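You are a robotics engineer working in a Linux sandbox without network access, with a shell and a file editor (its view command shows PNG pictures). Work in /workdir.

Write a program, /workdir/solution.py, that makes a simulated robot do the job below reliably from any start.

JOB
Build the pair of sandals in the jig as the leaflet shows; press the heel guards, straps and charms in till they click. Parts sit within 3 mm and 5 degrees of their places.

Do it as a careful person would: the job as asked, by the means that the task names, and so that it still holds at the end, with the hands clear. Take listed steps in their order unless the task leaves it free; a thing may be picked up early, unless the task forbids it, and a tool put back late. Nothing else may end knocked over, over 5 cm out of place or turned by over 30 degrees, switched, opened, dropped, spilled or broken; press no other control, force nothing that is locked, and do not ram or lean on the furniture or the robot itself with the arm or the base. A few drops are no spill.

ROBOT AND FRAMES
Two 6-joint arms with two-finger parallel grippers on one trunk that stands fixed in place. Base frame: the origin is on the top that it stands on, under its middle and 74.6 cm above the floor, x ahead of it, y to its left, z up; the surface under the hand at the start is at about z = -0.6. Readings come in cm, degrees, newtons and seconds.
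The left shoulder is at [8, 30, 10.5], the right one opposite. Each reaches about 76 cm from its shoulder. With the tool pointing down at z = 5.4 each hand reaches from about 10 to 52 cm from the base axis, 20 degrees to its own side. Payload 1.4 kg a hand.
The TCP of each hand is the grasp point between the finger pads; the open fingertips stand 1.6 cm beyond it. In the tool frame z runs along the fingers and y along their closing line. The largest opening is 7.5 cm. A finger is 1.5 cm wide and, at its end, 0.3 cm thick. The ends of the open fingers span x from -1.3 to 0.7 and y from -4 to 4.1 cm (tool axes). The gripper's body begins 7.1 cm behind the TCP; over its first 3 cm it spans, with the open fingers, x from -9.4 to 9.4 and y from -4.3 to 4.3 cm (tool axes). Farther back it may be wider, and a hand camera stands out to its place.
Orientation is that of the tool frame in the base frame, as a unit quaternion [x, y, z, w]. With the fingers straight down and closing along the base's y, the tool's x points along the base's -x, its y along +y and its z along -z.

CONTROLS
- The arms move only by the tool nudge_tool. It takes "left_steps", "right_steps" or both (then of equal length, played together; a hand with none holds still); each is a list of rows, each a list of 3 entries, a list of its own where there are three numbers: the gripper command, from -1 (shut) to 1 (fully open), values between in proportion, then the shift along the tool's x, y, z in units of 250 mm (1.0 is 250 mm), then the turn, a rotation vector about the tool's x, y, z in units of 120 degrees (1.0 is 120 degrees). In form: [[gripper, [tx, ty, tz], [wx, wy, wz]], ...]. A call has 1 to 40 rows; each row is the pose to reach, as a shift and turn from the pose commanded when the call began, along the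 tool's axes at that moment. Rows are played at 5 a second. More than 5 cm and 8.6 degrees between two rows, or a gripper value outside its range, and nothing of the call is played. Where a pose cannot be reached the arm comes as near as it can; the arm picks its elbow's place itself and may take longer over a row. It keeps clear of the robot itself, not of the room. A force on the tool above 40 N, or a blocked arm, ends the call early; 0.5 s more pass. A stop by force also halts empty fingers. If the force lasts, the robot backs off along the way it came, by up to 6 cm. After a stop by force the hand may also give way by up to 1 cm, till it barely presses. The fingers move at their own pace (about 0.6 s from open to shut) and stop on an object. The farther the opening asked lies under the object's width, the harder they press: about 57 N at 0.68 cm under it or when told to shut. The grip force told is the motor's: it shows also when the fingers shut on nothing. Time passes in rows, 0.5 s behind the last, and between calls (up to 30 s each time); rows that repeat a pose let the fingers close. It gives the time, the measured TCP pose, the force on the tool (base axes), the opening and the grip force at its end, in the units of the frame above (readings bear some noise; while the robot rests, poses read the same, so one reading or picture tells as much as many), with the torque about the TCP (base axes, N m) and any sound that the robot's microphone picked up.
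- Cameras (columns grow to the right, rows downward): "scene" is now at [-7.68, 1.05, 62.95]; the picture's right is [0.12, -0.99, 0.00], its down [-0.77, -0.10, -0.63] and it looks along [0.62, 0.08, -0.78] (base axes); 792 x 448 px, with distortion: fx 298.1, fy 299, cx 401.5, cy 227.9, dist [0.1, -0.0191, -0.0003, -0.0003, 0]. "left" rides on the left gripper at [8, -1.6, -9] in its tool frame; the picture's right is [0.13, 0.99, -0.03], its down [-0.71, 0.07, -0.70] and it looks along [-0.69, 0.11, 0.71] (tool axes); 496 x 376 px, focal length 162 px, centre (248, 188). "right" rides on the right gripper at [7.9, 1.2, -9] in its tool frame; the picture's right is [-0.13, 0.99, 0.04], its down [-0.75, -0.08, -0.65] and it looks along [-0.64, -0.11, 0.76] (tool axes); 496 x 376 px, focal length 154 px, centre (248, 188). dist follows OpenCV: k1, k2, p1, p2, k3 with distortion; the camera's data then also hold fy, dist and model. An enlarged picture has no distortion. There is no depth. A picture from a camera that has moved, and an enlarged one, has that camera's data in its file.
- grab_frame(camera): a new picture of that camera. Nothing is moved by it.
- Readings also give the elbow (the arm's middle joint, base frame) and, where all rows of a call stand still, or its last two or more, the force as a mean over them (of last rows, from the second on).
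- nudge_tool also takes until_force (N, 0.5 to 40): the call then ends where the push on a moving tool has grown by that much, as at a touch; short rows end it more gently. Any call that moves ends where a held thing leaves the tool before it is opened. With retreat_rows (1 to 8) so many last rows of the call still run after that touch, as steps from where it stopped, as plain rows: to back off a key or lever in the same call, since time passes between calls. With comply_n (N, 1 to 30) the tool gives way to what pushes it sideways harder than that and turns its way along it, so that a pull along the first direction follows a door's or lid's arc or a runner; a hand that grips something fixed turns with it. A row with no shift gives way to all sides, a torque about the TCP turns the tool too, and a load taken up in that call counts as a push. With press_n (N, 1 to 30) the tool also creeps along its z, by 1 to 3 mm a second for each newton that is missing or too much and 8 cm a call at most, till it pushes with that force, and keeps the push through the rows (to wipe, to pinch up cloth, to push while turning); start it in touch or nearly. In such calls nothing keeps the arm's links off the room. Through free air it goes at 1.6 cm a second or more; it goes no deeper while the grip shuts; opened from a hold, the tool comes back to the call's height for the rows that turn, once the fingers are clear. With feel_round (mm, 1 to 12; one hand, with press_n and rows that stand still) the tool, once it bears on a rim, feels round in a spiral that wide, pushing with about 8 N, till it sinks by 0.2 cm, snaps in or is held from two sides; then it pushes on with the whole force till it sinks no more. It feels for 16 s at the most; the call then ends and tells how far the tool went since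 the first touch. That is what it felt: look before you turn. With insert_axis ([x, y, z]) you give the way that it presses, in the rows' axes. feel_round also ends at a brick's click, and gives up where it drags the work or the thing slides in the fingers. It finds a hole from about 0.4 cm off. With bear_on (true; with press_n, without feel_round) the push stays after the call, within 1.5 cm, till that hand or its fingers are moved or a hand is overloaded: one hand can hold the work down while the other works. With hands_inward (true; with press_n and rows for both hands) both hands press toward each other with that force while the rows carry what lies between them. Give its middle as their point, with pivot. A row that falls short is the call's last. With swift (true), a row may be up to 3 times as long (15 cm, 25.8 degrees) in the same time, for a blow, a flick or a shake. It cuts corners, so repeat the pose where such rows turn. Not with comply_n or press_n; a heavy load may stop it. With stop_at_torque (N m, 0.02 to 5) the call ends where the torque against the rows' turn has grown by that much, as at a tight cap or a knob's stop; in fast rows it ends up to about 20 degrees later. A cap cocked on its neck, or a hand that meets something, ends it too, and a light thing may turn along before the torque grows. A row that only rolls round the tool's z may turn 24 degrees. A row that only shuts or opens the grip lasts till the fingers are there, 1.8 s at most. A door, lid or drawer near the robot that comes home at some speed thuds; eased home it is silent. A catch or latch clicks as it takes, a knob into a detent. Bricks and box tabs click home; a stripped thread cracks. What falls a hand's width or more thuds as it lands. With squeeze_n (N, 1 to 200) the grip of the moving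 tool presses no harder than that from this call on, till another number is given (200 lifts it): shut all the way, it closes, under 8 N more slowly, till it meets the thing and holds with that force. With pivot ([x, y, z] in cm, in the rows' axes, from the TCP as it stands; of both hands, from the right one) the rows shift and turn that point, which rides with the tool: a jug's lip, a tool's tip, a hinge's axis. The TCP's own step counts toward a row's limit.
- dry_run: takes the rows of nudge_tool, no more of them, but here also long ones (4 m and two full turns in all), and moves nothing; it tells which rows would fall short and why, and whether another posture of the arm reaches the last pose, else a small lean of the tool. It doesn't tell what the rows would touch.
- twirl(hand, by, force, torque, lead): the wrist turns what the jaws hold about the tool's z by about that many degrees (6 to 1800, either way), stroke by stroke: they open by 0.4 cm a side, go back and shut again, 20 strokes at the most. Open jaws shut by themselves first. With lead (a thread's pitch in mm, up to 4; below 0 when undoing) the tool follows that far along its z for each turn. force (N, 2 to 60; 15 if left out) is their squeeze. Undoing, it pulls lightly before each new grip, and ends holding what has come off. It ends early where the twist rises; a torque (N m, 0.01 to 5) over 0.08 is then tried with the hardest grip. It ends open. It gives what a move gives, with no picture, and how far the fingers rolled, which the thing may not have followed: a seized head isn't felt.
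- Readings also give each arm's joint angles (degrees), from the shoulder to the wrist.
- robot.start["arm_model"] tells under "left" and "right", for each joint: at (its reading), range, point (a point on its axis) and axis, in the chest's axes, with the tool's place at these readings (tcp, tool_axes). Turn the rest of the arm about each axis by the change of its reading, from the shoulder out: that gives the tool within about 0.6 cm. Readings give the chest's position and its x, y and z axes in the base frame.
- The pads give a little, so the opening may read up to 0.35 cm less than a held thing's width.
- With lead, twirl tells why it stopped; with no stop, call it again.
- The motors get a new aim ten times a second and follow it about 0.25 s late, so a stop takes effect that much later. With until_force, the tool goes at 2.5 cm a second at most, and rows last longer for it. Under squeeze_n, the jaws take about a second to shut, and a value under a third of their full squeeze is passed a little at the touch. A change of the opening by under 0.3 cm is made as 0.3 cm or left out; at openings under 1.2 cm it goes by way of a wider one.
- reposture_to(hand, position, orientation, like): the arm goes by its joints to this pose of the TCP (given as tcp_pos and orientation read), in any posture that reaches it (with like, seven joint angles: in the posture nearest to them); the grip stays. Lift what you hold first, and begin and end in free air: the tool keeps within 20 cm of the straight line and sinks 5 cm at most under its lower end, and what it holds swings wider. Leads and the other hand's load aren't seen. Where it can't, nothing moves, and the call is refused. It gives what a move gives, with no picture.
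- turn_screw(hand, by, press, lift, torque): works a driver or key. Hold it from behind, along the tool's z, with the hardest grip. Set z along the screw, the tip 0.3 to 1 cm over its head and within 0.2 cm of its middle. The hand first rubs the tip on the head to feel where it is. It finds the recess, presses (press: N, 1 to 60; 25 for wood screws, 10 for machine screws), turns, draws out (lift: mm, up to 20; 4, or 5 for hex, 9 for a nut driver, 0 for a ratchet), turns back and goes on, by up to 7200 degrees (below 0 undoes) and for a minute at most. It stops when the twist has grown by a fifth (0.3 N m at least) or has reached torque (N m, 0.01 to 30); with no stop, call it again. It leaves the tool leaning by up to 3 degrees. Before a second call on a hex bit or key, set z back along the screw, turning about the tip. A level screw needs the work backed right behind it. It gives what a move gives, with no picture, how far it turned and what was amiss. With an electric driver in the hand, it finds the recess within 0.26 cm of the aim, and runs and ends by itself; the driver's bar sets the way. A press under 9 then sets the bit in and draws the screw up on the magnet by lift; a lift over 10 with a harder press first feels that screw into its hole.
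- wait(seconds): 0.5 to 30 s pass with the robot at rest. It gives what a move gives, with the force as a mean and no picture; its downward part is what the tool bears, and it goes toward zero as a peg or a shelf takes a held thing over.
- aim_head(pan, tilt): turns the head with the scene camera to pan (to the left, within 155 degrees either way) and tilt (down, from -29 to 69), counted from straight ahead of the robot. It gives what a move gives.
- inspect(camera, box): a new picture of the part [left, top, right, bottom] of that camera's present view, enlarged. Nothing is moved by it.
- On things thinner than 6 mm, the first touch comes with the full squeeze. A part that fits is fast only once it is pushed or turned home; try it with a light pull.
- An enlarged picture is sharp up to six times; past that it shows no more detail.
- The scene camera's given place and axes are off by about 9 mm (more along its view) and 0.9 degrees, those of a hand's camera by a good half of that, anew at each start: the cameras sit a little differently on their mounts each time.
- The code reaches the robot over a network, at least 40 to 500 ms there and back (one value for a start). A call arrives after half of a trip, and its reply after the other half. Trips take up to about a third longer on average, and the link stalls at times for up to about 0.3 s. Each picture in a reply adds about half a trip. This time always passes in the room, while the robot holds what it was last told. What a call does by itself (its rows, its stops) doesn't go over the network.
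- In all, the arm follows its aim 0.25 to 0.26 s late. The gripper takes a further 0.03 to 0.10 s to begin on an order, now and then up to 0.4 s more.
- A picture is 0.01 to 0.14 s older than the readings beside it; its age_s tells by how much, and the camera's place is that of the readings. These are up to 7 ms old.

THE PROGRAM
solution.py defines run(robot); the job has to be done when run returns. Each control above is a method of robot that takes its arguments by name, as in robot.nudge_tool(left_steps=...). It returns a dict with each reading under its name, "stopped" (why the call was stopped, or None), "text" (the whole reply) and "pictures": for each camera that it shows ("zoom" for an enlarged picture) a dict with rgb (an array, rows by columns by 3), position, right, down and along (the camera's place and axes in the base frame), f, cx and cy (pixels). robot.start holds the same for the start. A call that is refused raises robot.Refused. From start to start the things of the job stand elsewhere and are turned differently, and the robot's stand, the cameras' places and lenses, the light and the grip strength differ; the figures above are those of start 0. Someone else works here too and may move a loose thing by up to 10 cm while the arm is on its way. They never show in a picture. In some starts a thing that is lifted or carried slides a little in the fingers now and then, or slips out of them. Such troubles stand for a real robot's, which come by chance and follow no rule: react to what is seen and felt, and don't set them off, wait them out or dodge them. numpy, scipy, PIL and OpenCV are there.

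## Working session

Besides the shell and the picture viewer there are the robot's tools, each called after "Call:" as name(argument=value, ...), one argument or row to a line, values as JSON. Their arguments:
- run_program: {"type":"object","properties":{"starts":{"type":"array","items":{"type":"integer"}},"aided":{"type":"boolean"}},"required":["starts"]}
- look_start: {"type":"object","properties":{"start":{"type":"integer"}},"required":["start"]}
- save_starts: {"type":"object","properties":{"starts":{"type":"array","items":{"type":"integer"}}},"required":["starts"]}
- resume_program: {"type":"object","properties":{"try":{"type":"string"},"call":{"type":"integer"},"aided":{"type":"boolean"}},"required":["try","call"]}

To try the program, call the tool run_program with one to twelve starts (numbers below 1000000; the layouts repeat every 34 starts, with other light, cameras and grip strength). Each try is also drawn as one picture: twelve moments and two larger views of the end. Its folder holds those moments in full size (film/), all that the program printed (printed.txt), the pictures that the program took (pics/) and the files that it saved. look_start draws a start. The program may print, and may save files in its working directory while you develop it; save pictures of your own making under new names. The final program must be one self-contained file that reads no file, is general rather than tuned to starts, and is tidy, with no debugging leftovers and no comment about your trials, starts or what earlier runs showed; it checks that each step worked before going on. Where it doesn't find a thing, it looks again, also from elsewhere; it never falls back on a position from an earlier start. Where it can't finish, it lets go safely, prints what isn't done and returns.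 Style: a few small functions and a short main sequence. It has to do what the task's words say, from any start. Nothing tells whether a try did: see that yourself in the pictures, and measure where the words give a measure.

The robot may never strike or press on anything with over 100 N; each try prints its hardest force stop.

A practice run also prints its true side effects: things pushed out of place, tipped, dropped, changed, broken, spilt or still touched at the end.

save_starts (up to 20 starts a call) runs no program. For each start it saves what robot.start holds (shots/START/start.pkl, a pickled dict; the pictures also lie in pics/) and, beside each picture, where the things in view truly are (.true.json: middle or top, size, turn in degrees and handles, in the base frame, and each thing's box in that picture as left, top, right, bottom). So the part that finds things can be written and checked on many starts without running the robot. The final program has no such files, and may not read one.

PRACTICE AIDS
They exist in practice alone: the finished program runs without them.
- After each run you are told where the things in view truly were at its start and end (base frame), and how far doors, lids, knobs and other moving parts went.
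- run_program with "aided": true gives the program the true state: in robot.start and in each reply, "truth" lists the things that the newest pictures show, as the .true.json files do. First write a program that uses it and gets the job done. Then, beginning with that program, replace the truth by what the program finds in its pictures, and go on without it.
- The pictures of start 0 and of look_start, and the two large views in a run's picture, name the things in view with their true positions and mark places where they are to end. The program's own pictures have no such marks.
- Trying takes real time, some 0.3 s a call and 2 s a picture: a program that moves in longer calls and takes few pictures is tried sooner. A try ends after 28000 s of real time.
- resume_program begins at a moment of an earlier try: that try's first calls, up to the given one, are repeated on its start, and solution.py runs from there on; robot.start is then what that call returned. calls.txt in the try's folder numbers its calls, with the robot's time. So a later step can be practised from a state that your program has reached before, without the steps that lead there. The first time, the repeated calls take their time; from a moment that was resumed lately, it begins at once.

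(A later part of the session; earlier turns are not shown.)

```bash
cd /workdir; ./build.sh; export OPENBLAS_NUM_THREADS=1
(nohup python3 kin.py $(seq 0 2 33) > /tmp/k1.txt 2>&1 &) ; (nohup python3 kin.py $(seq 1 2 33) > /tmp/k2.txt 2>&1 &) ; cat src/9_skills.py
```

```text
# ------------------------------------------------------------------ looking

def right_way_round(strap, mesh, T, view, blockers, trust):
    """A strap's ends differ only by its tabs: the pose, turned round if these match better that way by more than the trust."""
    (_, y, z), tabs = strap.mesh.points.T, copy.copy(mesh)
    tabs.weight = mesh.weight * (z < 1.2) * ((abs(mesh.along[:, 1]) < .5) | (y > 1.7))
    scale = max(1, .06 * view.focal[0] / norm(T[:3, 3] - view.T[:3, 3]))
    kept, turned = (support(tabs, way, view, blockers, scale) for way in T @ folds(2))
    return T @ turn('z', 180 * (turned > kept + trust))


def refit(bench, arm, thing, spread, guesses=None, axes=np.eye(3), mesh=None):
    """Takes a picture and fits a thing whose pose is nearly known: the pose and the share of edges that match."""
    guesses, mesh = np.array(guesses or [thing.T]), mesh or thing.mesh
    middles, blockers = move(guesses, mesh.middle), bench.blockers(arm, thing)
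    view = arm.view(middles.mean(0), mesh.size + 1.5 + np.ptp(middles[:, 2]))
    per_cm = view.focal[0] / norm(middles[0] - view.T[:3, 3])
    scales = np.geomspace(max(3, per_cm * spread[0] / 3), max(1, per_cm * .035), 4)[[0, 1, 2, 3, 3]]
    fits = [fit(mesh, guess, [view], spread, blockers, scales, axes) for guess in guesses]
    while len(fits) < 8 and max(share for _, share in fits) < .55:
        start = nudged(guesses[0], np.kron(np.eye(2), axes) @ RANDOM.normal(0, spread))
        fits.append(fit(mesh, guesses[0], [view], spread, blockers, scales, axes, start))
    T, share = max(fits, key=lambda found: found[1])
    if len(guesses) == 1:  # a small thing's size tells little of its distance
        sight = unit(move(T, mesh.middle) - view.T[:3, 3])
        off, way = np.array([move(T, mesh.middle) - middles[0], sight]) @ axes / spread[:3]
        T = pose(-sight * (off @ way) / (way @ way + (mesh.size / .3) ** 2)) @ T
        if thing.kind == 'strap' and not thing.placed and share > .55:
            T = right_way_round(thing, mesh, T, view, blockers, .7)
    log('  refit', thing.name, share, gap(guesses[0], T)); snap(view, thing, T, blockers, None if mesh is thing.mesh else (arm.grasp, min(1, (arm.width + .03) / arm.span)))  # DEV
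    return T, share


def locate(bench, arm, host):
    """Where this hand's camera sees a thing that should stand still."""
    fits = [refit(bench, arm, host, (.15, .15, .12, .6, .6, 1))]
    if fits[0][1] < .5:
        fits.append(refit(bench, arm, host, (.45, .45, .25, 1, 1, 1.5)))
    T, share = max(fits, key=lambda found: found[1])
    displaced = share > .55 and (abs(gap(host.T, T)) > (.7, .7, .55, 5, 5, 5)).any()
    if host.host and (share < .33 or displaced):
        for part in bench.parts:
            part.placed &= part.kind != 'sole' or part not in (host, host.host)
        raise Trouble('the %s has left its place' % host.name)
    return T if share > .42 else host.T


def nearest_seat(part):
    return part.look_alike(part.seats[0], part.T)


def misfit(part):
    """How far a part is from its seat: sideways, upward at its worst corner, and turned about the vertical."""
    seat, hull = nearest_seat(part), part.mesh.hull
    off = gap(seat @ pose(part.mesh.middle), part.T @ pose(part.mesh.middle))
    return norm(off[:2]), (move(part.T, hull) - move(seat, hull))[:, 2].max(), abs(off[5]) * (len(part.symmetry) < 20)


def in_its_host(part):
    toppled = part.kind == 'charm' and tilt(part.T) > 35
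    return part.host is not None and part.host.placed and misfit(part)[0] < 1.5 and misfit(part)[1] > -1 and not toppled


def find_in_seat(bench, arm, part):
    """Looks whether a part stands in its seat, at whatever depth."""
    seen = locate(bench, arm, part.host) @ inv(part.host.T)
    guesses = [lift(height) @ seen @ nearest_seat(part) for height in np.arange(0, part.entry + .4, .25)]
    T, share = refit(bench, arm, part, (.15, .15, .2, 5, 5, 6), guesses)
    found = share > .5 and move(T, part.mesh.middle)[2] > move(guesses[0], part.mesh.middle)[2] - .45
    if found:
        part.T, part.seen_closely = inv(seen) @ T, True
    return found


def possible_poses(part, slanting):
    """Sets of poses that a part may have near its supposed place, at rest or leaning on something, each with how unlikely it is."""
    if part.outlines:
        turns = turn('z', heading(part.T) + np.array([-4, -2, 0, 2, 4, 176, 178, 180, 182, 184]))
        slants = pose(R=spin(np.array(list(itertools.product((-8, 0, 8), (-20, 0, 20), [0])) if slanting else [(0, 0, 0)], float)))
        return [(pose(part.middle) @ (turns[:, None] @ slants).reshape(-1, 4, 4) @ pose(-part.mesh.middle), 0)]
    if slanting:
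        turns = Rotation.from_quat(RANDOM.normal(size=(4, 40 + 160 // len(part.symmetry), 4)).reshape(-1, 4)).as_matrix()
        return [(poses, 0) for poses in np.split(pose(part.middle) @ pose(R=turns) @ pose(-part.mesh.middle), 4)]
    others = [(part.poses_at(part.middle, 12, [rest]), .1 * np.exp(-steadiness(part.mesh, rest) / 4)) for rest in part.rests]
    return [(part.T[None], 0), *others]


def recognise(bench, arm, part):
    """Searches a close picture for a part that may lie any way round near its supposed place."""
    if part.kind != 'charm' and in_its_host(part) and find_in_seat(bench, arm, part):
        return True
    reach, enough = 1.2 if part.outlines else 2, .49 if 'cloud' in part.name else .56
    view, fingers = arm.view(part.middle, part.mesh.size + 2 * reach), move(arm.tool, finger_triangles(arm.width))
    twins = [other for other in bench.loose() if other.kind == part.kind and part.outlines] or [part]
    heights, options = bench.heights(part), []
    for slanting in (False, True):
        spread = (1, 1, .3, 1, 1, 10) if part.outlines and not slanting else (1, 1, 1, 8, 8, 15)
        for one, (poses, doubt) in itertools.product(twins, possible_poses(part, slanting)):
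            score, T, share = best_pose(one, poses, view, reach, spread, 2 + 3 // len(part.rests), fingers)
            adrift = abs(hover(one, T, heights)) * (not in_its_host(part))
            worth = score - doubt - .08 * slanting - np.interp(adrift, (.25, .9), (0, .15))
            options.append((worth, max(score, min(share - .08, score + .15)) - .05 * slanting, T, one))
        _, score, T, found = max(options, key=lambda option: option[0])
        log(' recognise', part.name, '->', found.name, score, gap(part.T, T), 'tilt', tilt(T), 'low', move(T, part.mesh.hull)[:, 2].min(), 'SLANT' * slanting); snap(view, found, T)  # DEV
        if not .2 < score < enough + .1 * (part.carried and bench.jig.distance_to(part.outline) < 0):
            break
    if score > enough:
        if part.kind == 'strap':
            T = right_way_round(part, part.mesh, min(T @ folds(2), key=lambda way: norm(gap(way, part.T))), view, fingers, .15 * part.confirmed)
        T, part.T = found.look_alike(T, part.T), found.T
        bench.confirm(found, T)
    return score > enough and found is part


def examine(bench, part):
    """Looks at a part, and at what lies close to it, with a hand's camera."""
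    if part.T is None:
        bench.find(part)
    for _ in range(3):
        for _, sight, q, arm in bench.viewpoints(part.middle, part.mesh.size, part.sights[-2:])[:1]:
            part.sights.append(sight)
            with contextlib.suppress(Trouble):
                bench.go(arm, q, WIDEST)
                if recognise(bench, arm, part):
                    return [recognise(bench, arm, other) for other in bench.neighbours(part, 3) if not other.seen_closely]
    part.lose()
    raise Trouble('the %s is not where it was seen' % part.name)


# ------------------------------------------------------------------ taking and placing

def check_hold(bench, arm):
    """Measures how the part sits in the hand, where it may have turned or slid."""
    part = arm.load
    part.T = arm.tool @ inv(arm.grasp)
    mesh = part.mesh if part.kind == 'charm' else part.mesh.squashed(arm.grasp, min(1, (arm.width + .03) / arm.span))
    T, share = refit(bench, arm, part, (.15, .06, .15, 2, 4, 4), None, arm.tool[:3, :3], mesh)
    if share < .6:
        pinch = arm.tool @ lift(TIP - .5)
        swung = pinch @ turn('y', np.arange(-30, 31, 15)) @ inv(pinch) @ part.T
        guesses = [T @ turn('z', angle) for T in swung for angle in (range(-45, 46, 15) if part.kind == 'charm' else [0])]
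        wider = refit(bench, arm, part, (.4, .1, .4, 6, 10, 10), guesses, arm.tool[:3, :3], mesh)
        T, share = wider if wider[1] > share + (.18 if part.kind == 'charm' else .06) else (T, share)
    if share < .46 or arm.width < .4 * arm.span:
        raise Trouble('the %s does not sit in the hand as it should' % part.name)
    supposed, part.T, arm.grasp = part.T, T, inv(T) @ arm.tool
    if norm(gap(supposed, T)) > 120:
        raise Trouble('the %s is the wrong way round in the hand' % part.name)


def feel_beside(bench, arm, part, T):
    """Touches the surface beside a part, if the fingers get there from the pose: how much higher it is than thought."""
    room, level = bench.room(part), move(part.T, part.mesh.hull)[:, 2].min()
    points = move(T, np.vstack([finger_points(arm.width), BODY]))
    lowest = points[points[:, 2].argmin()]
    flat = room.headroom(room.wide, points) > lowest[2] - level - .05 and Room.chart.lookup(room.fine, lowest) > level - .1
    return arm.touch_down(T, level) - level if flat and lowest[2] < level + 1.2 else np.inf


def approach(bench, arm, part, T, opening):
    """Brings the hand over the pose and takes a last look at the part from there: its pose and the share of edges that match."""
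    above = lift(HANDLING[part.kind].rise) @ T
    bench.go(arm, arm.joints(above), opening)
    arm.glide(above, 4)
    return refit(bench, arm, part, (.25, .25, .15, 2, 2, 5))


def still_there(bench, arm, part):
    """After a doubtful look: the part's pose, if it lies about as it did."""
    supposed = part.T
    if recognise(bench, arm, part) and (abs(gap(supposed, part.T)) < (1, 1, .5, 12, 12, 12)).all():
        return part.T
    part.seen_closely = False
    raise Trouble('the %s has moved' % part.name)


def close_in(bench, part, plan):
    """Brings the open fingers round the part, feeling for the height of a small one. Returns the part's pose."""
    arm = plan.arm
    T, share = approach(bench, arm, part, part.T @ plan.grasp, plan.opening)
    if share < .58 or norm(gap(part.T, T)) > 120:
        T = still_there(bench, arm, part)
    arm.glide(lift(HANDLING[part.kind].rise - .6) @ T @ plan.grasp, 3)
    higher = feel_beside(bench, arm, part, T @ plan.grasp) if part.mesh.size < 5 and not in_its_host(part) else np.inf
    log('  felt', higher)  # DEV
    if abs(higher) < .55:
        felt = lift(part.middle[2] + higher - move(T, part.mesh.middle)[2]) @ T
        T, share = refit(bench, arm, part, (.3, .3, .04, 2, 2, 5), [felt])
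        if share < .48:
            part.seen_closely = False
            raise Trouble('the %s has moved' % part.name)
    if arm.settle(T @ plan.grasp, .1 if part.kind == 'charm' else .13) > .5:
        arm.rise(2)
        part.seen_closely = False
        raise Trouble('the fingers do not get down to the %s' % part.name)
    return T


def seize(bench, part, plan):
    """Closes the fingers on a part. Returns the tool's pose."""
    arm, handling = plan.arm, HANDLING[part.kind]
    part.failed_holds.append((arm.side, plan.grasp))
    part.T = T = close_in(bench, part, plan)
    tool = arm.tool
    if part.kind == 'guard':  # held tighter, it springs from the fingers or is too narrow for its slot
        arm.grip(plan.width + .25)
        arm.grip(plan.width - (.14 if plan.place.is_seat else .45 if in_its_host(part) else .3))
    else:
        arm.pinch(handling.squeeze)
    log(' gripped', part.name, 'width', arm.width, 'of', plan.width, 'force', arm.reply[arm.side + '_gripper_force'], gap(tool, arm.tool))  # DEV
    arm.load, arm.grasp, arm.span = part, inv(T) @ tool, plan.width
    part.seen_closely, part.carried, part.sights = False, True, []
    arm.grasp = arm.grasp @ pose((0, (inv(arm.grasp) @ plan.grasp)[1, 3], 0))
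    if not (.5 if part.kind == 'strap' else .8) * plan.width - .35 < arm.width < plan.width + .3:
        let_go(arm, plan.opening, handling.rise)
        raise Trouble('the fingers missed the %s' % part.name)
    return tool


def take(bench, part, plan):
    start, part.presses = seize(bench, part, plan), 0
    plan.arm.glide(lift(HANDLING[part.kind].rise) @ start, 2)
    if in_its_host(part) and part.host is not bench.jig:
        leave_behind(bench, plan.arm, part.host, start)
    check_hold(bench, plan.arm)


def leave_behind(bench, arm, host, start):
    """Makes sure that a part has come out of its host; if the host has come along, puts both back."""
    try:
        locate(bench, arm, host)
    except Trouble:
        arm.glide(start, 4, .3)
        let_go(arm, arm.span + 1, 3)
        raise


def let_go(arm, opening, rise):
    """Opens the fingers and rises. Fingers that wedge in a recess are eased out of it, or they would lift the sandal."""
    if arm.load:
        arm.load.T, arm.load.clicked = arm.tool @ inv(arm.grasp), arm.clicked
    arm.load = None
    arm.grip(opening)
    for _ in range(4):
        if arm.width < arm.opening - .35:
            log('  wedged', arm.width, arm.opening)  # DEV
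            arm.grip(arm.width - .3)
            arm.rise(.35)
            arm.grip(opening)
    arm.rise(rise)


def press(arm, T, point, force):
    """Presses down harder and harder, and eases off again. Tells whether anything clicked."""
    reached = 0
    for level in np.linspace(0, force, int(force // 7) + 2)[1:]:
        if not arm.clicked and gap(T, arm.tool)[2] > -1 - reached / 20:
            try:
                arm.push(T, point, np.r_[np.linspace(reached, level, 4)[1:], level, level])
            except Trouble:  # the jolt of a click may stop the arm
                return arm.clicked
            reached = level
            log('  push', level, arm.reply[arm.side + '_contact_force'], gap(T, arm.tool))  # DEV
    arm.push(T, point, np.r_[np.linspace(reached, 0, int(reached // 4) + 2)[1:], 0, 0])
    return arm.clicked


def enter(bench, arm, host, seat, for_good):
    """Lowers the held part into the opening of its host, stirring if it catches. Returns the seat's pose."""
    part, target = arm.load, host.T @ seat
    force, enough = 3 if for_good else 1.2, .35 if for_good and part.kind == 'charm' else .25
    for _ in range(4):
        arm.glide(lift(part.entry + .55) @ target @ arm.grasp, 6)
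        check_hold(bench, arm)
        target = locate(bench, arm, host) @ seat
        rim = lift(part.entry) @ target @ arm.grasp
        corners = move(inv(arm.grasp), part.mesh.hull[move(target, part.mesh.hull)[:, 2].argsort()[:40]])
        deepest = move(rim, finger_points(arm.width))[:, 2].min() - move(rim, corners)[:, 2].min()
        arm.settle(lift(.25) @ rim, .09, corners)
        arm.glide(lift(-.5) @ rim, 6, .2)
        for reach in (.12, .22, 0):
            depth = (move(rim, corners) - move(arm.tool, corners))[:, 2].mean()
            log('  depth', depth, deepest, gap(rim, arm.tool))  # DEV
            if arm.clicked or depth > enough or depth > deepest - .15 and not (reach and part.kind == 'charm'):
                return target
            if reach:
                arm.stir(lift(-depth) @ rim, move(rim, corners).mean(0), reach, 32 * reach / part.mesh.size * (part.kind != 'charm'), force)
    raise Trouble('the %s does not go into the %s' % (part.name, host.name))


def hook_in(bench, arm, host, seat):
    """Sets a heel guard's back behind the footbed and rights it, which guides it into its slot. Returns the seat's pose."""
    part, target = arm.load, host.T @ seat
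    for other in bench.parts:  # the footbed may shift meanwhile, and will be checked again
        other.placed &= other.kind != 'footbed' or other.host is not host
    leans = np.array([14., 10, 7, 3, 0])
    postures = arm.joints(tipped_back(part, target, -.3, .6, leans) @ arm.grasp)
    lean = leans[np.argmax(arm_is_clear(arm, postures, bench.room(), .3) & (self_gap(arm, postures, arm.width) > .7) | (leans == 0))]
    for _ in range(3):
        arm.glide(tipped_back(part, target, -.3, .6, lean) @ arm.grasp, 6)
        check_hold(bench, arm)
        target = locate(bench, arm, host) @ seat
        foot = part.mesh.hull[move(target, part.mesh.hull)[:, 2] < move(target, part.mesh.middle)[2]]
        arm.settle(tipped_back(part, target, -.3, .3, lean) @ arm.grasp, .09, move(inv(arm.grasp), foot))
        for step in (.15, .08, lean), (.1, -.45, lean), (.03, -.6, 0):
            arm.glide(tipped_back(part, target, *step) @ arm.grasp, 6, .3)
        check_hold(bench, arm)
        depth = part.entry - (move(part.T, foot) - move(target, foot))[:, 2].max()
        log('  depth', depth, gap(target, part.T))  # DEV
        if depth > .2 and norm(gap(target, part.T)[3:]) < 12:
            return target
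        arm.rise(1)
    raise Trouble('the %s does not go into the %s' % (part.name, host.name))


def put(bench, plan):
    """Carries the held part to its place, as squarely as the hand can hold it there, and lets go of it."""
    arm, part, (host, T, *_) = plan.arm, plan.arm.load, plan.place
    handling, leans = HANDLING[part.kind], np.arange(-12., 13, 2)
    poses = leaning(T, arm.grasp[:3, 1], leans)
    costs = workable(arm, lift(plan.place.short + .15) @ poses, present_hold(arm), abs(leans)[:, None], bench.room(), handling.rise - .5)[:, 0]
    lean = leans[np.minimum(costs, 99 + abs(leans)).argmin()] * (len(part.rests) > 1)
    log(' put', part.name, host and host.name, costs.min(), 'lean', lean, 'grasp off', gap(np.eye(4), inv(plan.grasp) @ arm.grasp))  # DEV
    entry = 0 if host is None else part.entry
    target = leaning(T, arm.grasp[:3, 1], lean)
    bench.go(arm, arm.joints(lift(min(handling.rise, entry + 1.5)) @ target @ arm.grasp))
    if host is None:
        with contextlib.suppress(Trouble):
            check_hold(bench, arm)
        arm.glide(lift(-.1 - move(target, part.mesh.hull)[:, 2].min()) @ target @ arm.grasp, 8, .4)
    else:
        seat = inv(host.T) @ target
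        target = hook_in(bench, arm, host, seat) if part.kind == 'guard' else enter(bench, arm, host, seat, plan.place.is_seat)
        goal = lift(max(0, handling.short - .2)) @ target @ arm.grasp
        arm.glide(goal, 3, .3)
        if plan.place.is_seat and not handling.short:
            force = handling.force if tilt(goal) > 155 and part.kind == 'charm' else 6
            press(arm, goal, move(target, (*part.mesh.middle[:2], 0)), force)
    narrow = host is not None and part.kind == 'cushion'  # opened wider, the fingers wedge in the sole's recess
    let_go(arm, arm.span + .3 if narrow else max(plan.opening, arm.width + .6), handling.rise)
    part.T = T
    return arm


def press_on_top(bench, part):
    """Presses a part home with the fingertips, which first work it toward its seat."""
    y, opening, ways = {'guard': (-1.45, 3.5, [0]), 'strap': (.6, 0, [0, 90])}.get(part.kind, (0, 0, [0, 90]))
    top = move(part.T, (0, y, 0))
    top[2] = move(part.T, part.mesh.hull)[:, 2].max() - .5 * (part.kind == 'sole')
    grasps = make_grasps([((0, 0, 0), way, opening, way / 90) for way in ways], np.arange(-35., 36, 5), [(.07, 0, 0)], (0,))
    grasps = grasps._replace(cost=grasps.cost + 30 * (1 + grasps.pose[:, 2, 2]))
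    costs = [workable(arm, lift(.6) @ pose([top]), grasps, grasps.cost[None] + (arm is not bench.active), bench.room(), 1)[0] for arm in bench.arms]
    if not np.isfinite(costs).any():
        raise Trouble('no hand gets at the %s' % part.name)
    which, k = np.unravel_index(np.argmin(costs), np.shape(costs))
    tips = move(grasps.pose[k], finger_points(opening))
    arm, T = bench.arms[which], pose(top - tips[tips[:, 2] < tips[:, 2].min() + .06].mean(0)) @ grasps.pose[k]
    bench.go(arm, arm.joints(lift(1.5) @ T), opening)
    arm.settle(lift(.4) @ T, .12)
    arm.glide(lift(-.1) @ T, 2, .2)
    T = pose((*gap(part.T, nearest_seat(part))[:2], -.1)) @ T
    if HANDLING[part.kind].force < 10:
        arm.stir(lift(-.2) @ T, top, .2, 2)
    part.clicked |= press(arm, T, top, HANDLING[part.kind].force)
    arm.rise(2)


def press_in_hand(bench, part):
    """Takes hold of a charm that stands loose in its hole, sets it straight and presses it home."""
    seat, handling = nearest_seat(part), HANDLING[part.kind]
    for plan in moves(bench.arms, part, [Place(part.host, seat, is_seat=True)], bench.room(part))[:1]:
        seize(bench, part, plan)
        check_hold(bench, plan.arm)
        goal = pose(gap(seat, part.T)[:3]) @ seat @ plan.arm.grasp
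        plan.arm.glide(goal, 6, .3)
        plan.arm.stir(goal, part.middle, .22, 0)
        press(plan.arm, goal, part.middle, handling.force)
        let_go(plan.arm, plan.opening, handling.rise)


# ------------------------------------------------------------------ the job

def carry(bench, part, plan):
    log(' direct' if plan.place.is_seat else ' aside', part.name, plan.arm.side, plan.cost, plan.place.host and plan.place.host.kind, plan.place.T[:2, 3], 'tilt', tilt(part.T), tilt(plan.place.T), 'tool', 180 - tilt(part.T @ plan.grasp), 180 - tilt(plan.place.T @ plan.grasp), 'pad', move(inv(plan.grasp), part.mesh.centre_of_mass)[::2], 'w', plan.width, plan.opening)  # DEV
    take(bench, part, plan)
    arm, part.failed_holds = put(bench, plan), []
    arm.least_gap = arm.other.least_gap = LEAST_GAP
    if plan.place.is_seat and find_in_seat(bench, arm, part) or part.clicked:
        make_fast(bench, part)


def slide(bench, part):
    """Slides a part a little way with the shut fingers, if that can be done."""
    if not part.seen_closely:
        examine(bench, part)
    plan = best_slide(bench, part)
    if plan:
        arm, T, step, gain = plan
        log(' shove', part.name, arm.side, part.middle, step, 180 - tilt(T), 'side', T[2, 1], 'axis', abs(unit(step) @ part.T[:3, 2]))  # DEV
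        start, share = approach(bench, arm, part, T, 0)
        start = start if share > .58 else part.T
        T = pose((move(start, part.mesh.middle) - part.middle) * (1, 1, 0)) @ T
        level = move(T, SHUT_TIPS)[:, 2].min() - .35
        arm.settle(T, .2)
        T = lift(np.clip(arm.touch_down(T, level) - level, -.3, .3) - .2) @ T
        log('  slide felt', move(arm.tool, finger_points(0))[:, 2].min() - level, 'tip', move(arm.tool, SHUT_TIPS)[:, 2].min() - level)  # DEV
        arm.glide(T, 2)
        arm.glide(pose(step) @ T, 2, .3)
        arm.glide(pose(step - .5 * unit(step) + (0, 0, .2)) @ T, 2)
        arm.rise(HANDLING[part.kind].rise + 1)
        arm.grip(next((width for width in (WIDEST, 5, 2.5) if self_gap(arm, arm.q, width) > 1), 0))
        part.seen_closely, part.failed_holds = False, []
        for share in (1, .2, .6):  # it may have slipped past the fingers on the way
            part.T = pose(share * gain) @ start
            if recognise(bench, arm, part):
                break
        return True


def lay_down(bench, part, holds=None):
    """Carries a part to a free place on the table, if that can be done."""
    if not part.seen_closely:
        examine(bench, part)
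    room = bench.room(part)
    for plan in moves(bench.arms, part, table_places(part, bench.arms, room), room, holds)[:1]:
        carry(bench, part, plan)
        return True


def fetch(bench, part):
    """Lays a part down by a makeshift hold, unless it has kept slipping from the fingers where it lies."""
    return len(part.failed_holds) < 3 and any(lay_down(bench, part, holds) for holds in makeshift_grasps(part))


def set_aside(bench, part):
    """Moves a part to where there is more room; if no hand gets at it, a neighbour goes first."""
    near, further = bench.neighbours(part, 2), bench.neighbours(part, 13)
    ways = (lay_down, [part, *near]), (fetch, [part]), (slide, [part]), (lay_down, further), (fetch, further), (slide, further)
    if not any(way(bench, (bench.lying_on(one) or [one])[0]) for way, parts in ways for one in parts):
        part.failed_holds = []
        for arm in bench.arms:
            arm.least_gap = max(arm.least_gap - .3, -1.3)
        raise Trouble('no hand gets at the %s' % part.name)


def near_seat(part):
    """Whether a part lies so well in its seat that pressing will bring it home."""
    aside, high, turned = misfit(part)
    limit = part.entry + {'guard': -.1, 'strap': -.1, 'charm': -.2}.get(part.kind, .4)
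    jammed = part.presses > (5 if part.kind == 'guard' else 2) and (high > .28 or HANDLING[part.kind].force > 10)
    return aside < .5 and -.6 < high < limit and turned < 12 and not jammed and not (part.turned_over and tilt(part.T) > 90)


def turn_over(part):
    """A heel guard's ends look alike, but only one of them clicks: notes that it stands on the wrong one."""
    log(' turn_over')  # DEV
    part.T, part.turned_over, part.presses = part.look_alike(part.T, part.T @ part.symmetry[int(tilt(part.T) < 90)]), True, 0


def make_fast(bench, part):
    """Presses on a part that lies in its seat, till it is home."""
    for pressed in range(3):
        aside, high, turned = misfit(part)
        log(' misfit', part.name, aside, high, turned, 'clicked', part.clicked)  # DEV
        if part.clicked or (HANDLING[part.kind].force < 10 and aside < .25 and high < .28 and turned < 4.5):
            part.T, part.placed = nearest_seat(part), True
            return
        if not near_seat(part):
            break
        if part.kind == 'guard' and (pressed and high < .5 or part.presses > 4):
            return turn_over(part)
        part.presses += 1
        (press_in_hand if part.kind == 'charm' else press_on_top)(bench, part)
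        examine(bench, part)
    raise Trouble('the %s is not in its seat' % part.name)


def advance(bench, part):
    """Takes the next step that brings the part to its seat."""
    examine(bench, part)
    if part.clicked or near_seat(part):
        return make_fast(bench, part)
    for other in bench.in_the_way(part):
        return set_aside(bench, other)
    plan = next_move(bench, part)
    return carry(bench, part, plan) if plan else set_aside(bench, part)


def free_hand(bench, arm):
    """Lays down what a hand still holds, on a free place if it can, or notes that it is lost."""
    part, room = arm.load, bench.room()
    part.T = arm.tool @ inv(arm.grasp)
    if arm.width < .1 or arm.reply[arm.side + '_gripper_force'] < .25:
        arm.load = None
        return part.lose()
    if arm.clicked:
        return let_go(arm, arm.width + .8, 2.5)
    for plan in moves([arm], part, table_places(part, [arm], room), room)[:2]:
        with contextlib.suppress(Trouble):
            return put(bench, plan) if arm.load else None
    points = np.vstack([move(inv(arm.grasp), part.mesh.points), BODY, finger_points(arm.width)])
    with contextlib.suppress(Trouble):
        arm.glide(lift(-max(room.headroom(room.fine, move(arm.tool, points)), 0)) @ arm.tool, 3)
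    let_go(arm, arm.width + .8, 2.5)


def next_step(bench, parts):
    """What to do next, and to which part. All parts must be accounted for, since a stray one may lie in another's way."""
    for part in parts:
        if part.T is None or part.kind == 'charm' and not part.confirmed:
            return examine, part
    return advance, next(part for part in parts if not part.placed)


def attempt(bench, step, part):
    """Takes a step, and tidies up after a mishap. Returns what went wrong, if anything did."""
    try:
        step(bench, part)
    except MISHAPS as trouble:
        log('TROUBLE', part.name, trouble if isinstance(trouble, Trouble) else 'CRASH ' + __import__('traceback').format_exc())  # DEV
        if bench.active.load:
            with contextlib.suppress(*MISHAPS):
                free_hand(bench, bench.active)
        return trouble


def build(bench):
    tries, trouble = Counter(), None
    while not all(part.placed for part in bench.parts):
        step, part = next_step(bench, bench.parts)
        tries[part] += 1 + 2 * (part.T is None)
        if tries[part] > 30:
            raise Trouble(trouble or 'the %s does not go into its place' % part.name)
        trouble = attempt(bench, step, part)


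def run(robot):
    bench = None
    try:
        bench = Bench(robot)
        bench.prepare()
        build(bench)
    except (robot.Refused, *MISHAPS) as why:
        left = ', '.join(part.name for part in bench.parts if not part.placed) if bench else 'all parts'
        print('Stopped: %s. Not fitted: %s.' % (why, left))
    if bench:
        with contextlib.suppress(robot.Refused, *MISHAPS):
            for arm in bench.arms:
                if arm.load:
                    free_hand(bench, arm)
        bench.raise_arms()
```

```bash
cd /workdir; cat src/8_grasps.py
```

```text
# ------------------------------------------------------------------ choosing grasps

# By kind: squeeze (N), force that presses it home (N), height of the approach, how far short of its seat it is let go
Handling = namedtuple('Handling', 'squeeze force rise short')
HANDLING = {'sole': Handling(14, 6, 2.4, 0), 'cushion': Handling(9, 6, 1.8, .5), 'footbed': Handling(10, 6, 1.8, .27),
            'guard': Handling(6, 34, 3.4, .5), 'strap': Handling(6, 34, 2.4, .4), 'charm': Handling(200, 34, 2.2, 0)}
# Where on the pads a part may sit: x in the tool's frame, distance from the tip, cost
PADS = [(.07, .75, 0), (.07, .42, .2), (.07, .28, .5), (.4, .23, 1), (-.3, .23, 1)]
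DEEP_PADS = [(.07, 1.5, 0), (.07, 1.1, .7)]  # a heel guard turns out of a shallow pinch
END_PINCHES = {'footbed': [((0, 5.3, .7), 0, 4.9, 2), ((0, -3.5, .7), 0, 4.55, 2)],
               'strap': [*(((x, 0, 3.3), 90, 5.6, abs(x)) for x in (-2.3, -1.3, 1.3, 2.3)), *(((0, y, 2.6), 0, 5.84, 4) for y in (-1.7, 1.7))]}
Grasps = namedtuple('Grasps', 'pose width opening cost')
Place = namedtuple('Place', 'host T cost short is_seat', defaults=(0, 0, False))
Move = namedtuple('Move', 'cost arm grasp width opening place')


def opposite_sides(outline, z, step):
    """Pinches across an outline that will not slip."""
    for angle in np.arange(0, 180, step):
        R = turn('z', angle)[:2, :2]
        along, aside = (outline @ R).T
        a, b = aside[along > along.max() - .03], aside[along < along.min() + .03]
        skew = max(a.min() - b.max(), b.min() - a.max(), 0) / np.ptp(along)
        if skew < .4:
            centre = R @ ((along.max() + along.min()) / 2, (a.mean() + b.mean()) / 2)
            yield (*centre, z), angle, np.ptp(along), 8 * skew + .7 * (max(np.ptp(a), np.ptp(b)) < .25 * np.ptp(along)) + np.ptp(along) / 2


def pinches(part):
    """Where the fingers may close on a part: the point between them, their direction about z, the width and a cost."""
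    top, outline = part.mesh.hull[:, 2].max(), part.mesh.hull[:, :2]
    if part.kind == 'charm':
        heights = (.47, .6 if tilt(part.T) < 135 else .27)
        return [(*pinch, cost + extra) for z, extra in zip(heights, (0, .7)) for *pinch, cost in opposite_sides(outline, z, 9)]
    if part.kind == 'cushion':
        return list(opposite_sides(outline, top - .1, 15))
    if part.kind == 'footbed':
        return [((0, y, top - .15), 0, 4.9, abs(y - .5) / 3) for y in (-1, .5, 2, 3.5)]
    if part.kind == 'sole':
        sides = [[np.interp(y, *side[np.argsort(side[:, 1])].T[::-1]) for side in (outline[outline[:, 0] < 0], outline[outline[:, 0] > 0])]
                 for y in (-1, -2.5, -4)]
        return [(((a + b) / 2, y, -.4), 0, b - a, -y / 4) for y, (a, b) in zip((-1, -2.5, -4), sides)]
    if part.kind == 'guard':
        return [((0, -.44, top / 2 + z), 0, 4.89, abs(z) / 2) for z in (-1.3, -.6, 0, .6, 1.3)]
    return [((0, .3, 2.3), 0, 5.84, 4), ((0, 0, top - 1), 90, 5.6, 0)]


def make_grasps(points, pitches, pads, margins=(.55, .3)):
    """Poses of the tool in a part's frame."""
    rows = [(pose(point) @ turn('z', angle + flip) @ turn('y', 180 + pitches) @ pose((-x, 0, depth - TIP)),
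             width, min(WIDEST, width + 2 * margin), cost + pad_cost + 4 * (margins[0] - margin))
            for (point, angle, width, cost), flip, (x, depth, pad_cost), margin in itertools.product(points, (-90, 90), pads, margins)]
    poses, *others = zip(*rows)
    return Grasps(np.concatenate(poses), *(np.repeat(column, len(pitches)) for column in others))


def deepened(grasps, corners):
    """The grasps, pushed on till each fingertip has passed the corner that it will close on."""
    _, across, along = np.moveaxis(move(inv(grasps.pose), corners), -1, 0)
    contacts = [np.where(side > side.max(1, keepdims=True) - .03, along, np.inf).min(1) for side in (across, -across)]
    return grasps._replace(pose=grasps.pose @ pose(np.outer((np.max(contacts, 0) + .22 - TIP).clip(0), (0, 0, 1))))


def endways(grasps):
    """The grasps, turned so that they close along the part's z."""
    return grasps._replace(pose=turn('y', 90) @ grasps.pose)


def grasps_of(part, more_pinches=(), roll=0):
    most = 42 if len(part.rests) == 1 else 180
    pitches = np.arange(-most, min(most + 1, 180), 5. if part.kind == 'guard' else 6.)
    sets = [make_grasps([*pinches(part), *more_pinches], pitches, {'charm': PADS[1:], 'guard': DEEP_PADS}.get(part.kind, PADS))]
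    if part.kind == 'charm':
        sets.append(endways(make_grasps([(((PEG - HEAD) / 2, 0, 0), 0, HEAD + PEG, 4)], pitches, PADS[:3])))
    if part.kind == 'guard':
        sets.append(endways(make_grasps([((-GUARD_HEIGHT / 2, y, x), 0, GUARD_HEIGHT, 3) for x, y in arc(2.35, 205, 335, 3)], pitches, PADS[:1])))
    poses, width, opening, cost = map(np.concatenate, zip(*sets))
    poses = poses @ lift(TIP - .5) @ turn('x', roll) @ lift(.5 - TIP)
    if part.kind == 'charm':
        return deepened(Grasps(poses, width, opening, cost), part.mesh.hull)
    return Grasps(poses, width * np.cos(np.radians(roll)), opening, cost)


def makeshift_grasps(part):
    """Sets of holds that will do to fetch a part: near its ends, askew, or with the hand tipped toward one finger."""
    ends = END_PINCHES.get(part.kind, [])
    for slant in (0, 9, 17, 24):
        askew = [(point, angle + side * slant, width / np.cos(np.radians(slant)), cost + 2)
                 for point, angle, width, cost in pinches(part) + ends for side in (-1, 1) if slant and part.mesh.size > 5]
        yield grasps_of(part, ends + askew)
        for side in (-1, 1) if slant and len(part.rests) > 1 else ():
            yield grasps_of(part, ends, side * slant)


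def selected(grasps, which):
    return Grasps(*(column[which] for column in grasps))


def workable(arm, places, grasps, costs, room, rise, enough=np.inf, one_per=None):
    """Adds to the costs, by place and grasp, what it takes to get the hand there; infinite where that cannot be done.

    The cheapest pairs are tried first, till there are enough, and if asked only till there is one per 'place' or 'grasp'.
    """
    downward, sideways = (places[:, 2, :3] @ grasps.pose[:, :3, axis].T for axis in (2, 1))
    pairs = np.argwhere(np.isfinite(costs) & (downward < -.5) & ((abs(sideways) < .45) | (grasps.opening == 0)))
    i, k = pairs[RANDOM.permutation(len(pairs))[:20000]].T
    T, totals = places[i] @ grasps.pose[k], np.full(costs.shape, np.inf)
    q = arm.joints(np.array([T, lift(rise) @ T]))
    slack = arm.leeway(q).min(0)
    cost = costs[i, k] + 4 * (1 + downward[i, k]) + 4 * abs(sideways[i, k]) + (10 - slack).clip(0) / 5
    order, key = np.flatnonzero(slack > 3), {'place': i, 'grasp': k, None: np.arange(len(i))}[one_per]
    order = order[room.headroom(room.wide, move(T[order], BODY_CORNERS)) > -.1]
    order = order[np.argsort(cost[order])]
    while len(order) and enough > 0:
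        n = order[:200]
        fingers = move(T[n], finger_points(grasps.opening[k[n]]))
        free = np.minimum(room.headroom(room.fine, fingers), room.headroom(room.wide, move(T[n], BODY)) - .2)
        cost[n] += 4 * (.3 - free).clip(0) + (.3 - room.headroom(room.wide, fingers)).clip(0, .5)
        n = n[free > .04]
        from_itself = self_gap(arm, q[:, n], grasps.opening[k[n]]).min(0)
        cost[n] += 10 * (1.2 - from_itself).clip(0)
        n = n[arm_is_clear(arm, q[:, n], room).all(0) & (from_itself > arm.least_gap)]
        totals[i[n], k[n]] = cost[n]
        order, enough = order[200:][~np.isin(key[order[200:]], key[n])], enough - len(n)
    return totals


def leaning(T, axis, lean):
    """The pose, tipped about one of its own axes."""
    return T @ pose(R=spin(np.multiply.outer(lean, axis)))


def tipped_back(part, seat, ahead, height, lean):
    """A heel guard's pose over its slot, leaning back on its foot."""
    foot = pose(move(seat, part.mesh.middle) + (0, -1, -GUARD_HEIGHT / 2))
    return pose((0, ahead, part.entry + height)) @ foot @ turn('x', lean) @ inv(foot) @ seat


def present_hold(arm):
    return Grasps(arm.grasp[None], np.array([arm.span]), np.array([arm.width + .4]), np.zeros(1))


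def ways_to_take(arm, part, room, grasps=None):
    if arm.load:
        return present_hold(arm)
    T, grasps = part.T, grasps or grasps_of(part)
    costs = grasps.cost + norm(T[:3, 3] - arm.base[:3, 3]) / 30
    alike = [norm(angles(inv(hold) @ grasps.pose), axis=1) < 10 for side, hold in part.failed_holds[-8:] if side == arm.side]
    costs += .5 * len(alike) + np.array([0, 3, np.inf])[np.minimum(sum(alike), 2)]
    costs = workable(arm, T[None], grasps, costs[None], room, HANDLING[part.kind].rise)[0]
    return selected(grasps._replace(cost=costs), np.isfinite(costs))


def handling_costs(arm, part, places, grasps, room, **limits):
    """By place and grasp: the cost of holding the part there."""
    _, poses, costs, short, is_seat = map(np.array, zip(*places))
    too_narrow = np.outer(is_seat, abs(grasps.pose[:, 0, 1]) > .7) & (part.kind == 'strap')  # squeezed across, it misses its slots
    costs = np.where(too_narrow, np.inf, costs[:, None] + grasps.cost)
    if part.kind == 'charm' and is_seat.all():  # only an upright hand can press it home
        costs += 3 * (grasps.pose[:, 2, 2] > -.94)
    if part.kind == 'guard' and is_seat.all():
        for lean in (7, 14):
            costs += 4 * np.isinf(workable(arm, tipped_back(part, poses, -.3, .3, lean), grasps, costs, room, .3))
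    return workable(arm, pose(np.outer(short, (0, 0, 1))) @ poses, grasps, costs, room, HANDLING[part.kind].rise, **limits)


def moves(arms, part, places, room, holds=None):
    """For the places that the part can be taken to: the best move to each, the cheapest first."""
    found = []
    for arm in arms:
        grasps = ways_to_take(arm, part, room, holds)
        if len(grasps.pose) and places:
            costs = handling_costs(arm, part, places, grasps, room, enough=400)
            found += [Move(row[k], arm, grasps.pose[k], grasps.width[k], grasps.opening[k], place)
                      for place, row, k in zip(places, costs, costs.argmin(1)) if np.isfinite(row[k])]
    return sorted(found, key=lambda option: option.cost)


def seat_places(part):
    seats = part.seats[(tilt(part.seats) < 90) | (part.kind == 'guard' and not part.turned_over)]
    return [Place(part.host, T, 0, HANDLING[part.kind].short, True) for T in seats]


def awkwardness(part, poses):
    """How far these poses are turned from the part's seat."""
    between = inv(part.seat @ part.symmetry[:1 if part.turned_over else None])[:, None] @ poses
    turned = np.degrees(np.arccos(((np.trace(between[..., :3, :3], axis1=-2, axis2=-1) - 1) / 2).clip(-1, 1)))
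    return (tilt(between) / 15 + turned / 90).min(0)


def table_places(part, arms, room):
    """Free places on the table, in front of the robot, where the part may be laid down."""
    spots = Chart(TABLE[0] + 10, (TABLE[1, 0] - 10, 6), 4).points().reshape(-1, 3) + (*RANDOM.uniform(-3, 1, 2), 0)
    clearance = Room.chart.lookup(ndimage.distance_transform_edt(room.fine == 0), spots) * Room.chart.step
    reach = np.array([abs(norm((spots - arm.base[:3, 3])[:, :2], axis=1) - 32) for arm in arms])
    costs = reach.min(0) / 8 + norm(spots, axis=1) / 25 + (11 - clearance).clip(0) / 3
    good = np.flatnonzero((clearance > 3) & (move(inv(arms[0].stand), spots)[:, 0] > 14))
    for_each_and_all = (costs + np.vstack([reach, reach.max(0)]) / 5)[:, good] + RANDOM.uniform(0, 1.5, len(good))
    chosen = np.unique(good[np.argsort(for_each_and_all)[:, :4]])
    rests = [alike for rest in part.rests for alike in sorted(part.symmetry[:, :3, :3] @ rest, key=part.T[2, :3].dot)[:2]]
    turns = orientations(np.unique(np.round(rests, 6), axis=0), folds(1), 30) @ pose(-part.mesh.middle)
    turns[:, 2, 3] -= move(turns, part.mesh.hull)[..., 2].min(1)
    poses = (pose(spots[chosen])[:, None] @ turns).reshape(-1, 4, 4)
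    samples = part.mesh.points[::len(part.mesh.points) // 60] - part.mesh.middle
    footprint = part.mesh.middle + np.vstack([samples * .4, samples + .5 * unit(samples)])
    free = Room.chart.lookup(room.wide, move(poses, footprint)).max(1) == 0
    shaky = [max(0, 12 - steadiness(part.mesh, -T[2, :3])) for T in turns]
    costs = np.add.outer(costs[chosen], shaky).ravel() + awkwardness(part, poses) + RANDOM.uniform(2, 3, len(poses))
    return [Place(None, T, cost) for T, cost in zip(poses[free], costs[free])]


def hole_places(part):
    """A charm can stand in its hole, turned any way, while the hand takes a new hold."""
    poses = part.seats[0] @ turn('z', np.arange(0, 360, 15))
    return [Place(part.host, T, cost + RANDOM.uniform(9, 10), .3) for T, cost in zip(poses, awkwardness(part, poses))]


def slanted(part, place):
    """Ways to let a part go at a slant, from which it sinks onto a place where it lies on its side."""
    along = place.T[:3, 2]
    across = np.cross((0, 0, 1), along)
    for slant in {'charm': [12 * across], 'guard': [42 * across, 90 * along, -90 * along]}.get(part.kind, []):
        T = nudged(place.T @ pose(part.mesh.middle), np.r_[0, 0, 0, slant]) @ pose(-part.mesh.middle)
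        if abs(along[2]) < .1:
            yield place._replace(T=lift(-move(T, part.mesh.hull)[:, 2].min()) @ T, cost=place.cost + 3 + norm(slant) / 10)


def stages(arms, part, room):
    """The part's seat, and then the places from which it takes one, two and three moves to get there."""
    goals = seat_places(part)
    yield goals
    places = table_places(part, arms, room) + (hole_places(part) if part.kind == 'charm' else [])
    grasps = grasps_of(part)
    fit_now = np.isfinite([workable(arm, part.T[None], grasps, grasps.cost[None], room, 1)[0] for arm in arms]).any(0)
    grasps = selected(grasps, fit_now | (RANDOM.permutation(len(grasps.pose)) < 6000))
    for _ in range(3):
        costs = np.full(len(places), np.inf)
        for arm in arms if goals else []:
            onward = handling_costs(arm, part, goals, grasps, room, one_per='grasp').min(0)
            useful = selected(grasps._replace(cost=onward), np.isfinite(onward))
            costs = np.minimum(costs, handling_costs(arm, part, places, useful, room, one_per='place').min(1, initial=np.inf))
        goals = [place._replace(cost=cost) for place, cost in zip(places, costs) if np.isfinite(cost)]
        goals += [other for place in goals for other in slanted(part, place)]
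        yield goals


def next_move(bench, part):
    """The first of the fewest moves that take the part to its seat, if there are any."""
    room = bench.room(part)
    if any(len(ways_to_take(arm, part, room).pose) for arm in bench.arms):
        for goals in stages(bench.arms, part, room):
            for plan in moves(bench.arms, part, goals, room):
                return plan


def free_slides(bench, part, room):
    """Steps by which a part can slide, with costs that are lower the easier it is to get at afterwards."""
    outline, foot = ring(part.outline, 0), move(part.T, part.mesh.hull)[:, 2].min()
    rim = np.linspace(outline, np.roll(outline, 1, 0), 8).reshape(-1, 3) + (0, 0, foot)
    core = rim - .4 * unit(rim - rim.mean(0))
    space = ndimage.distance_transform_edt(room.fine == 0) * Room.chart.step
    on_a_sandal = foot > SOLE_HEIGHT and bench.jig.distance_to([part.middle]) < 0  # which would be dragged along
    for way, length in itertools.product(ring(circle(1, 24), 0), () if on_a_sandal else (2, 4.5, 8)):
        places = part.middle, part.middle + length * way
        overlaps = (Room.chart.lookup(room.fine, core + way * np.linspace(0, length, 14)[:, None, None]) > foot + .1).sum(1)
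        to_edge = [np.min([at[:2] - TABLE[0], TABLE[1] - at[:2]]) for at in places]
        reach = [min(abs(norm((at - arm.base[:3, 3])[:2]) - 32) for arm in bench.arms) for at in places]
        if np.diff(overlaps).max() <= 0 and overlaps[-1] == 0 and to_edge[1] > min(to_edge[0], 6) and reach[1] < max(reach[0], 24):
            yield length * way, 2 * max(reach[1], 10) - 2 * min(Room.chart.lookup(space, places[1]), 3.5) - length / 2 + RANDOM.uniform(0, 3)


def touch_points(part, way):
    """Where the shut fingertips may start to push a part this way, with costs. A guard on its back rocks if pushed across."""
    corners = move(part.T, part.mesh.hull) - part.middle
    sides = ConvexHull(corners[:, :2]).equations
    *normal, offset = sides[(sides[:, :2] @ way[:2] / sides[:, 2]).argmax()]
    behind = part.middle - way * offset / (way[:2] @ normal) + (0, 0, corners[:, 2].min())
    cost = part.mesh.size * (1 - (way[:2] @ normal) ** 2) + 16 * (part.kind == 'guard') * np.cross(way, part.T[:3, 2])[2] ** 2
    return [(behind - back * way, cost + 2 * abs(back - 1.2), back) for back in (.7, 1.2, 2, 3)]


def pushes(arm, part, slides, room, without):
    """For each slide that the arm can make, the best way: the cost, the arm, its tool's first pose and step, and the part's step."""
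    options = [(point, step + (back - .4) * unit(step), cost + extra) for step, cost in slides for point, extra, back in touch_points(part, unit(step))]
    points, steps, costs = map(np.array, zip(*options))
    outward = np.interp(norm((part.middle - arm.base[:3, 3])[:2]), (8, 20, 40, 60), (-35, 0, 0, 35))
    aside, lean, twist = RANDOM.uniform((-50, outward - 24, -120), (50, outward + 24, 120), (600, 3)).T
    poses = turn('z', aside) @ natural(arm, part.middle, lean, twist) @ pose((-.07, 0, -TIP))
    poses[:, 2, 3] += .35 - move(poses, SHUT_TIPS)[..., 2].min(1)
    grasps = Grasps(poses, *np.zeros((3, len(poses))))
    grasps = selected(grasps, arm.leeway(arm.joints(pose(part.middle) @ poses)) > 0)
    edge_on = 1 - abs(unit(steps) @ unit(grasps.pose[:, :3, 1] * (1, 1, 0)).T)
    overhang = (-unit(steps) @ grasps.pose[:, :3, 2].T).clip(0)  # fingers that lean over a part press it down
    costs = costs[:, None] + 6 * edge_on + 40 / part.mesh.size * overhang ** 2
    totals = workable(arm, pose(points), grasps, costs, room, HANDLING[part.kind].rise, 3000)
    for share in (1, .5):
        totals[np.isinf(workable(arm, pose(points + share * steps), grasps, totals, without, 1))] = np.inf
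    for (gain, _), rows in zip(slides, np.split(np.arange(len(points)), len(slides))):
        if totals[rows].min(initial=np.inf) < np.inf:
            i = rows[totals[rows].min(1).argmin()]
            yield totals[i].min(), arm, pose(points[i]) @ grasps.pose[totals[i].argmin()], steps[i], gain


def best_slide(bench, part):
    """A way to push a part to where it is easier to get at, if possible to where a hand can take it."""
    room, without, moved, grasps = bench.room(), bench.room(part), copy.copy(part), grasps_of(part)
    slides = list(free_slides(bench, part, without))
    ways = sorted((way for arm in bench.arms if slides for way in pushes(arm, part, slides, room, without)), key=lambda way: way[0])

    def cost_with_taking(way):
        moved.T, moved.failed_holds = pose(way[-1]) @ part.T, []
        costs = np.concatenate([np.full(8, 70), *(ways_to_take(arm, moved, without, grasps).cost for arm in bench.arms)])
        return way[0] + np.sort(costs)[:8].mean()
    return min(ways[:30], key=cost_with_taking)[1:] if ways else None
```

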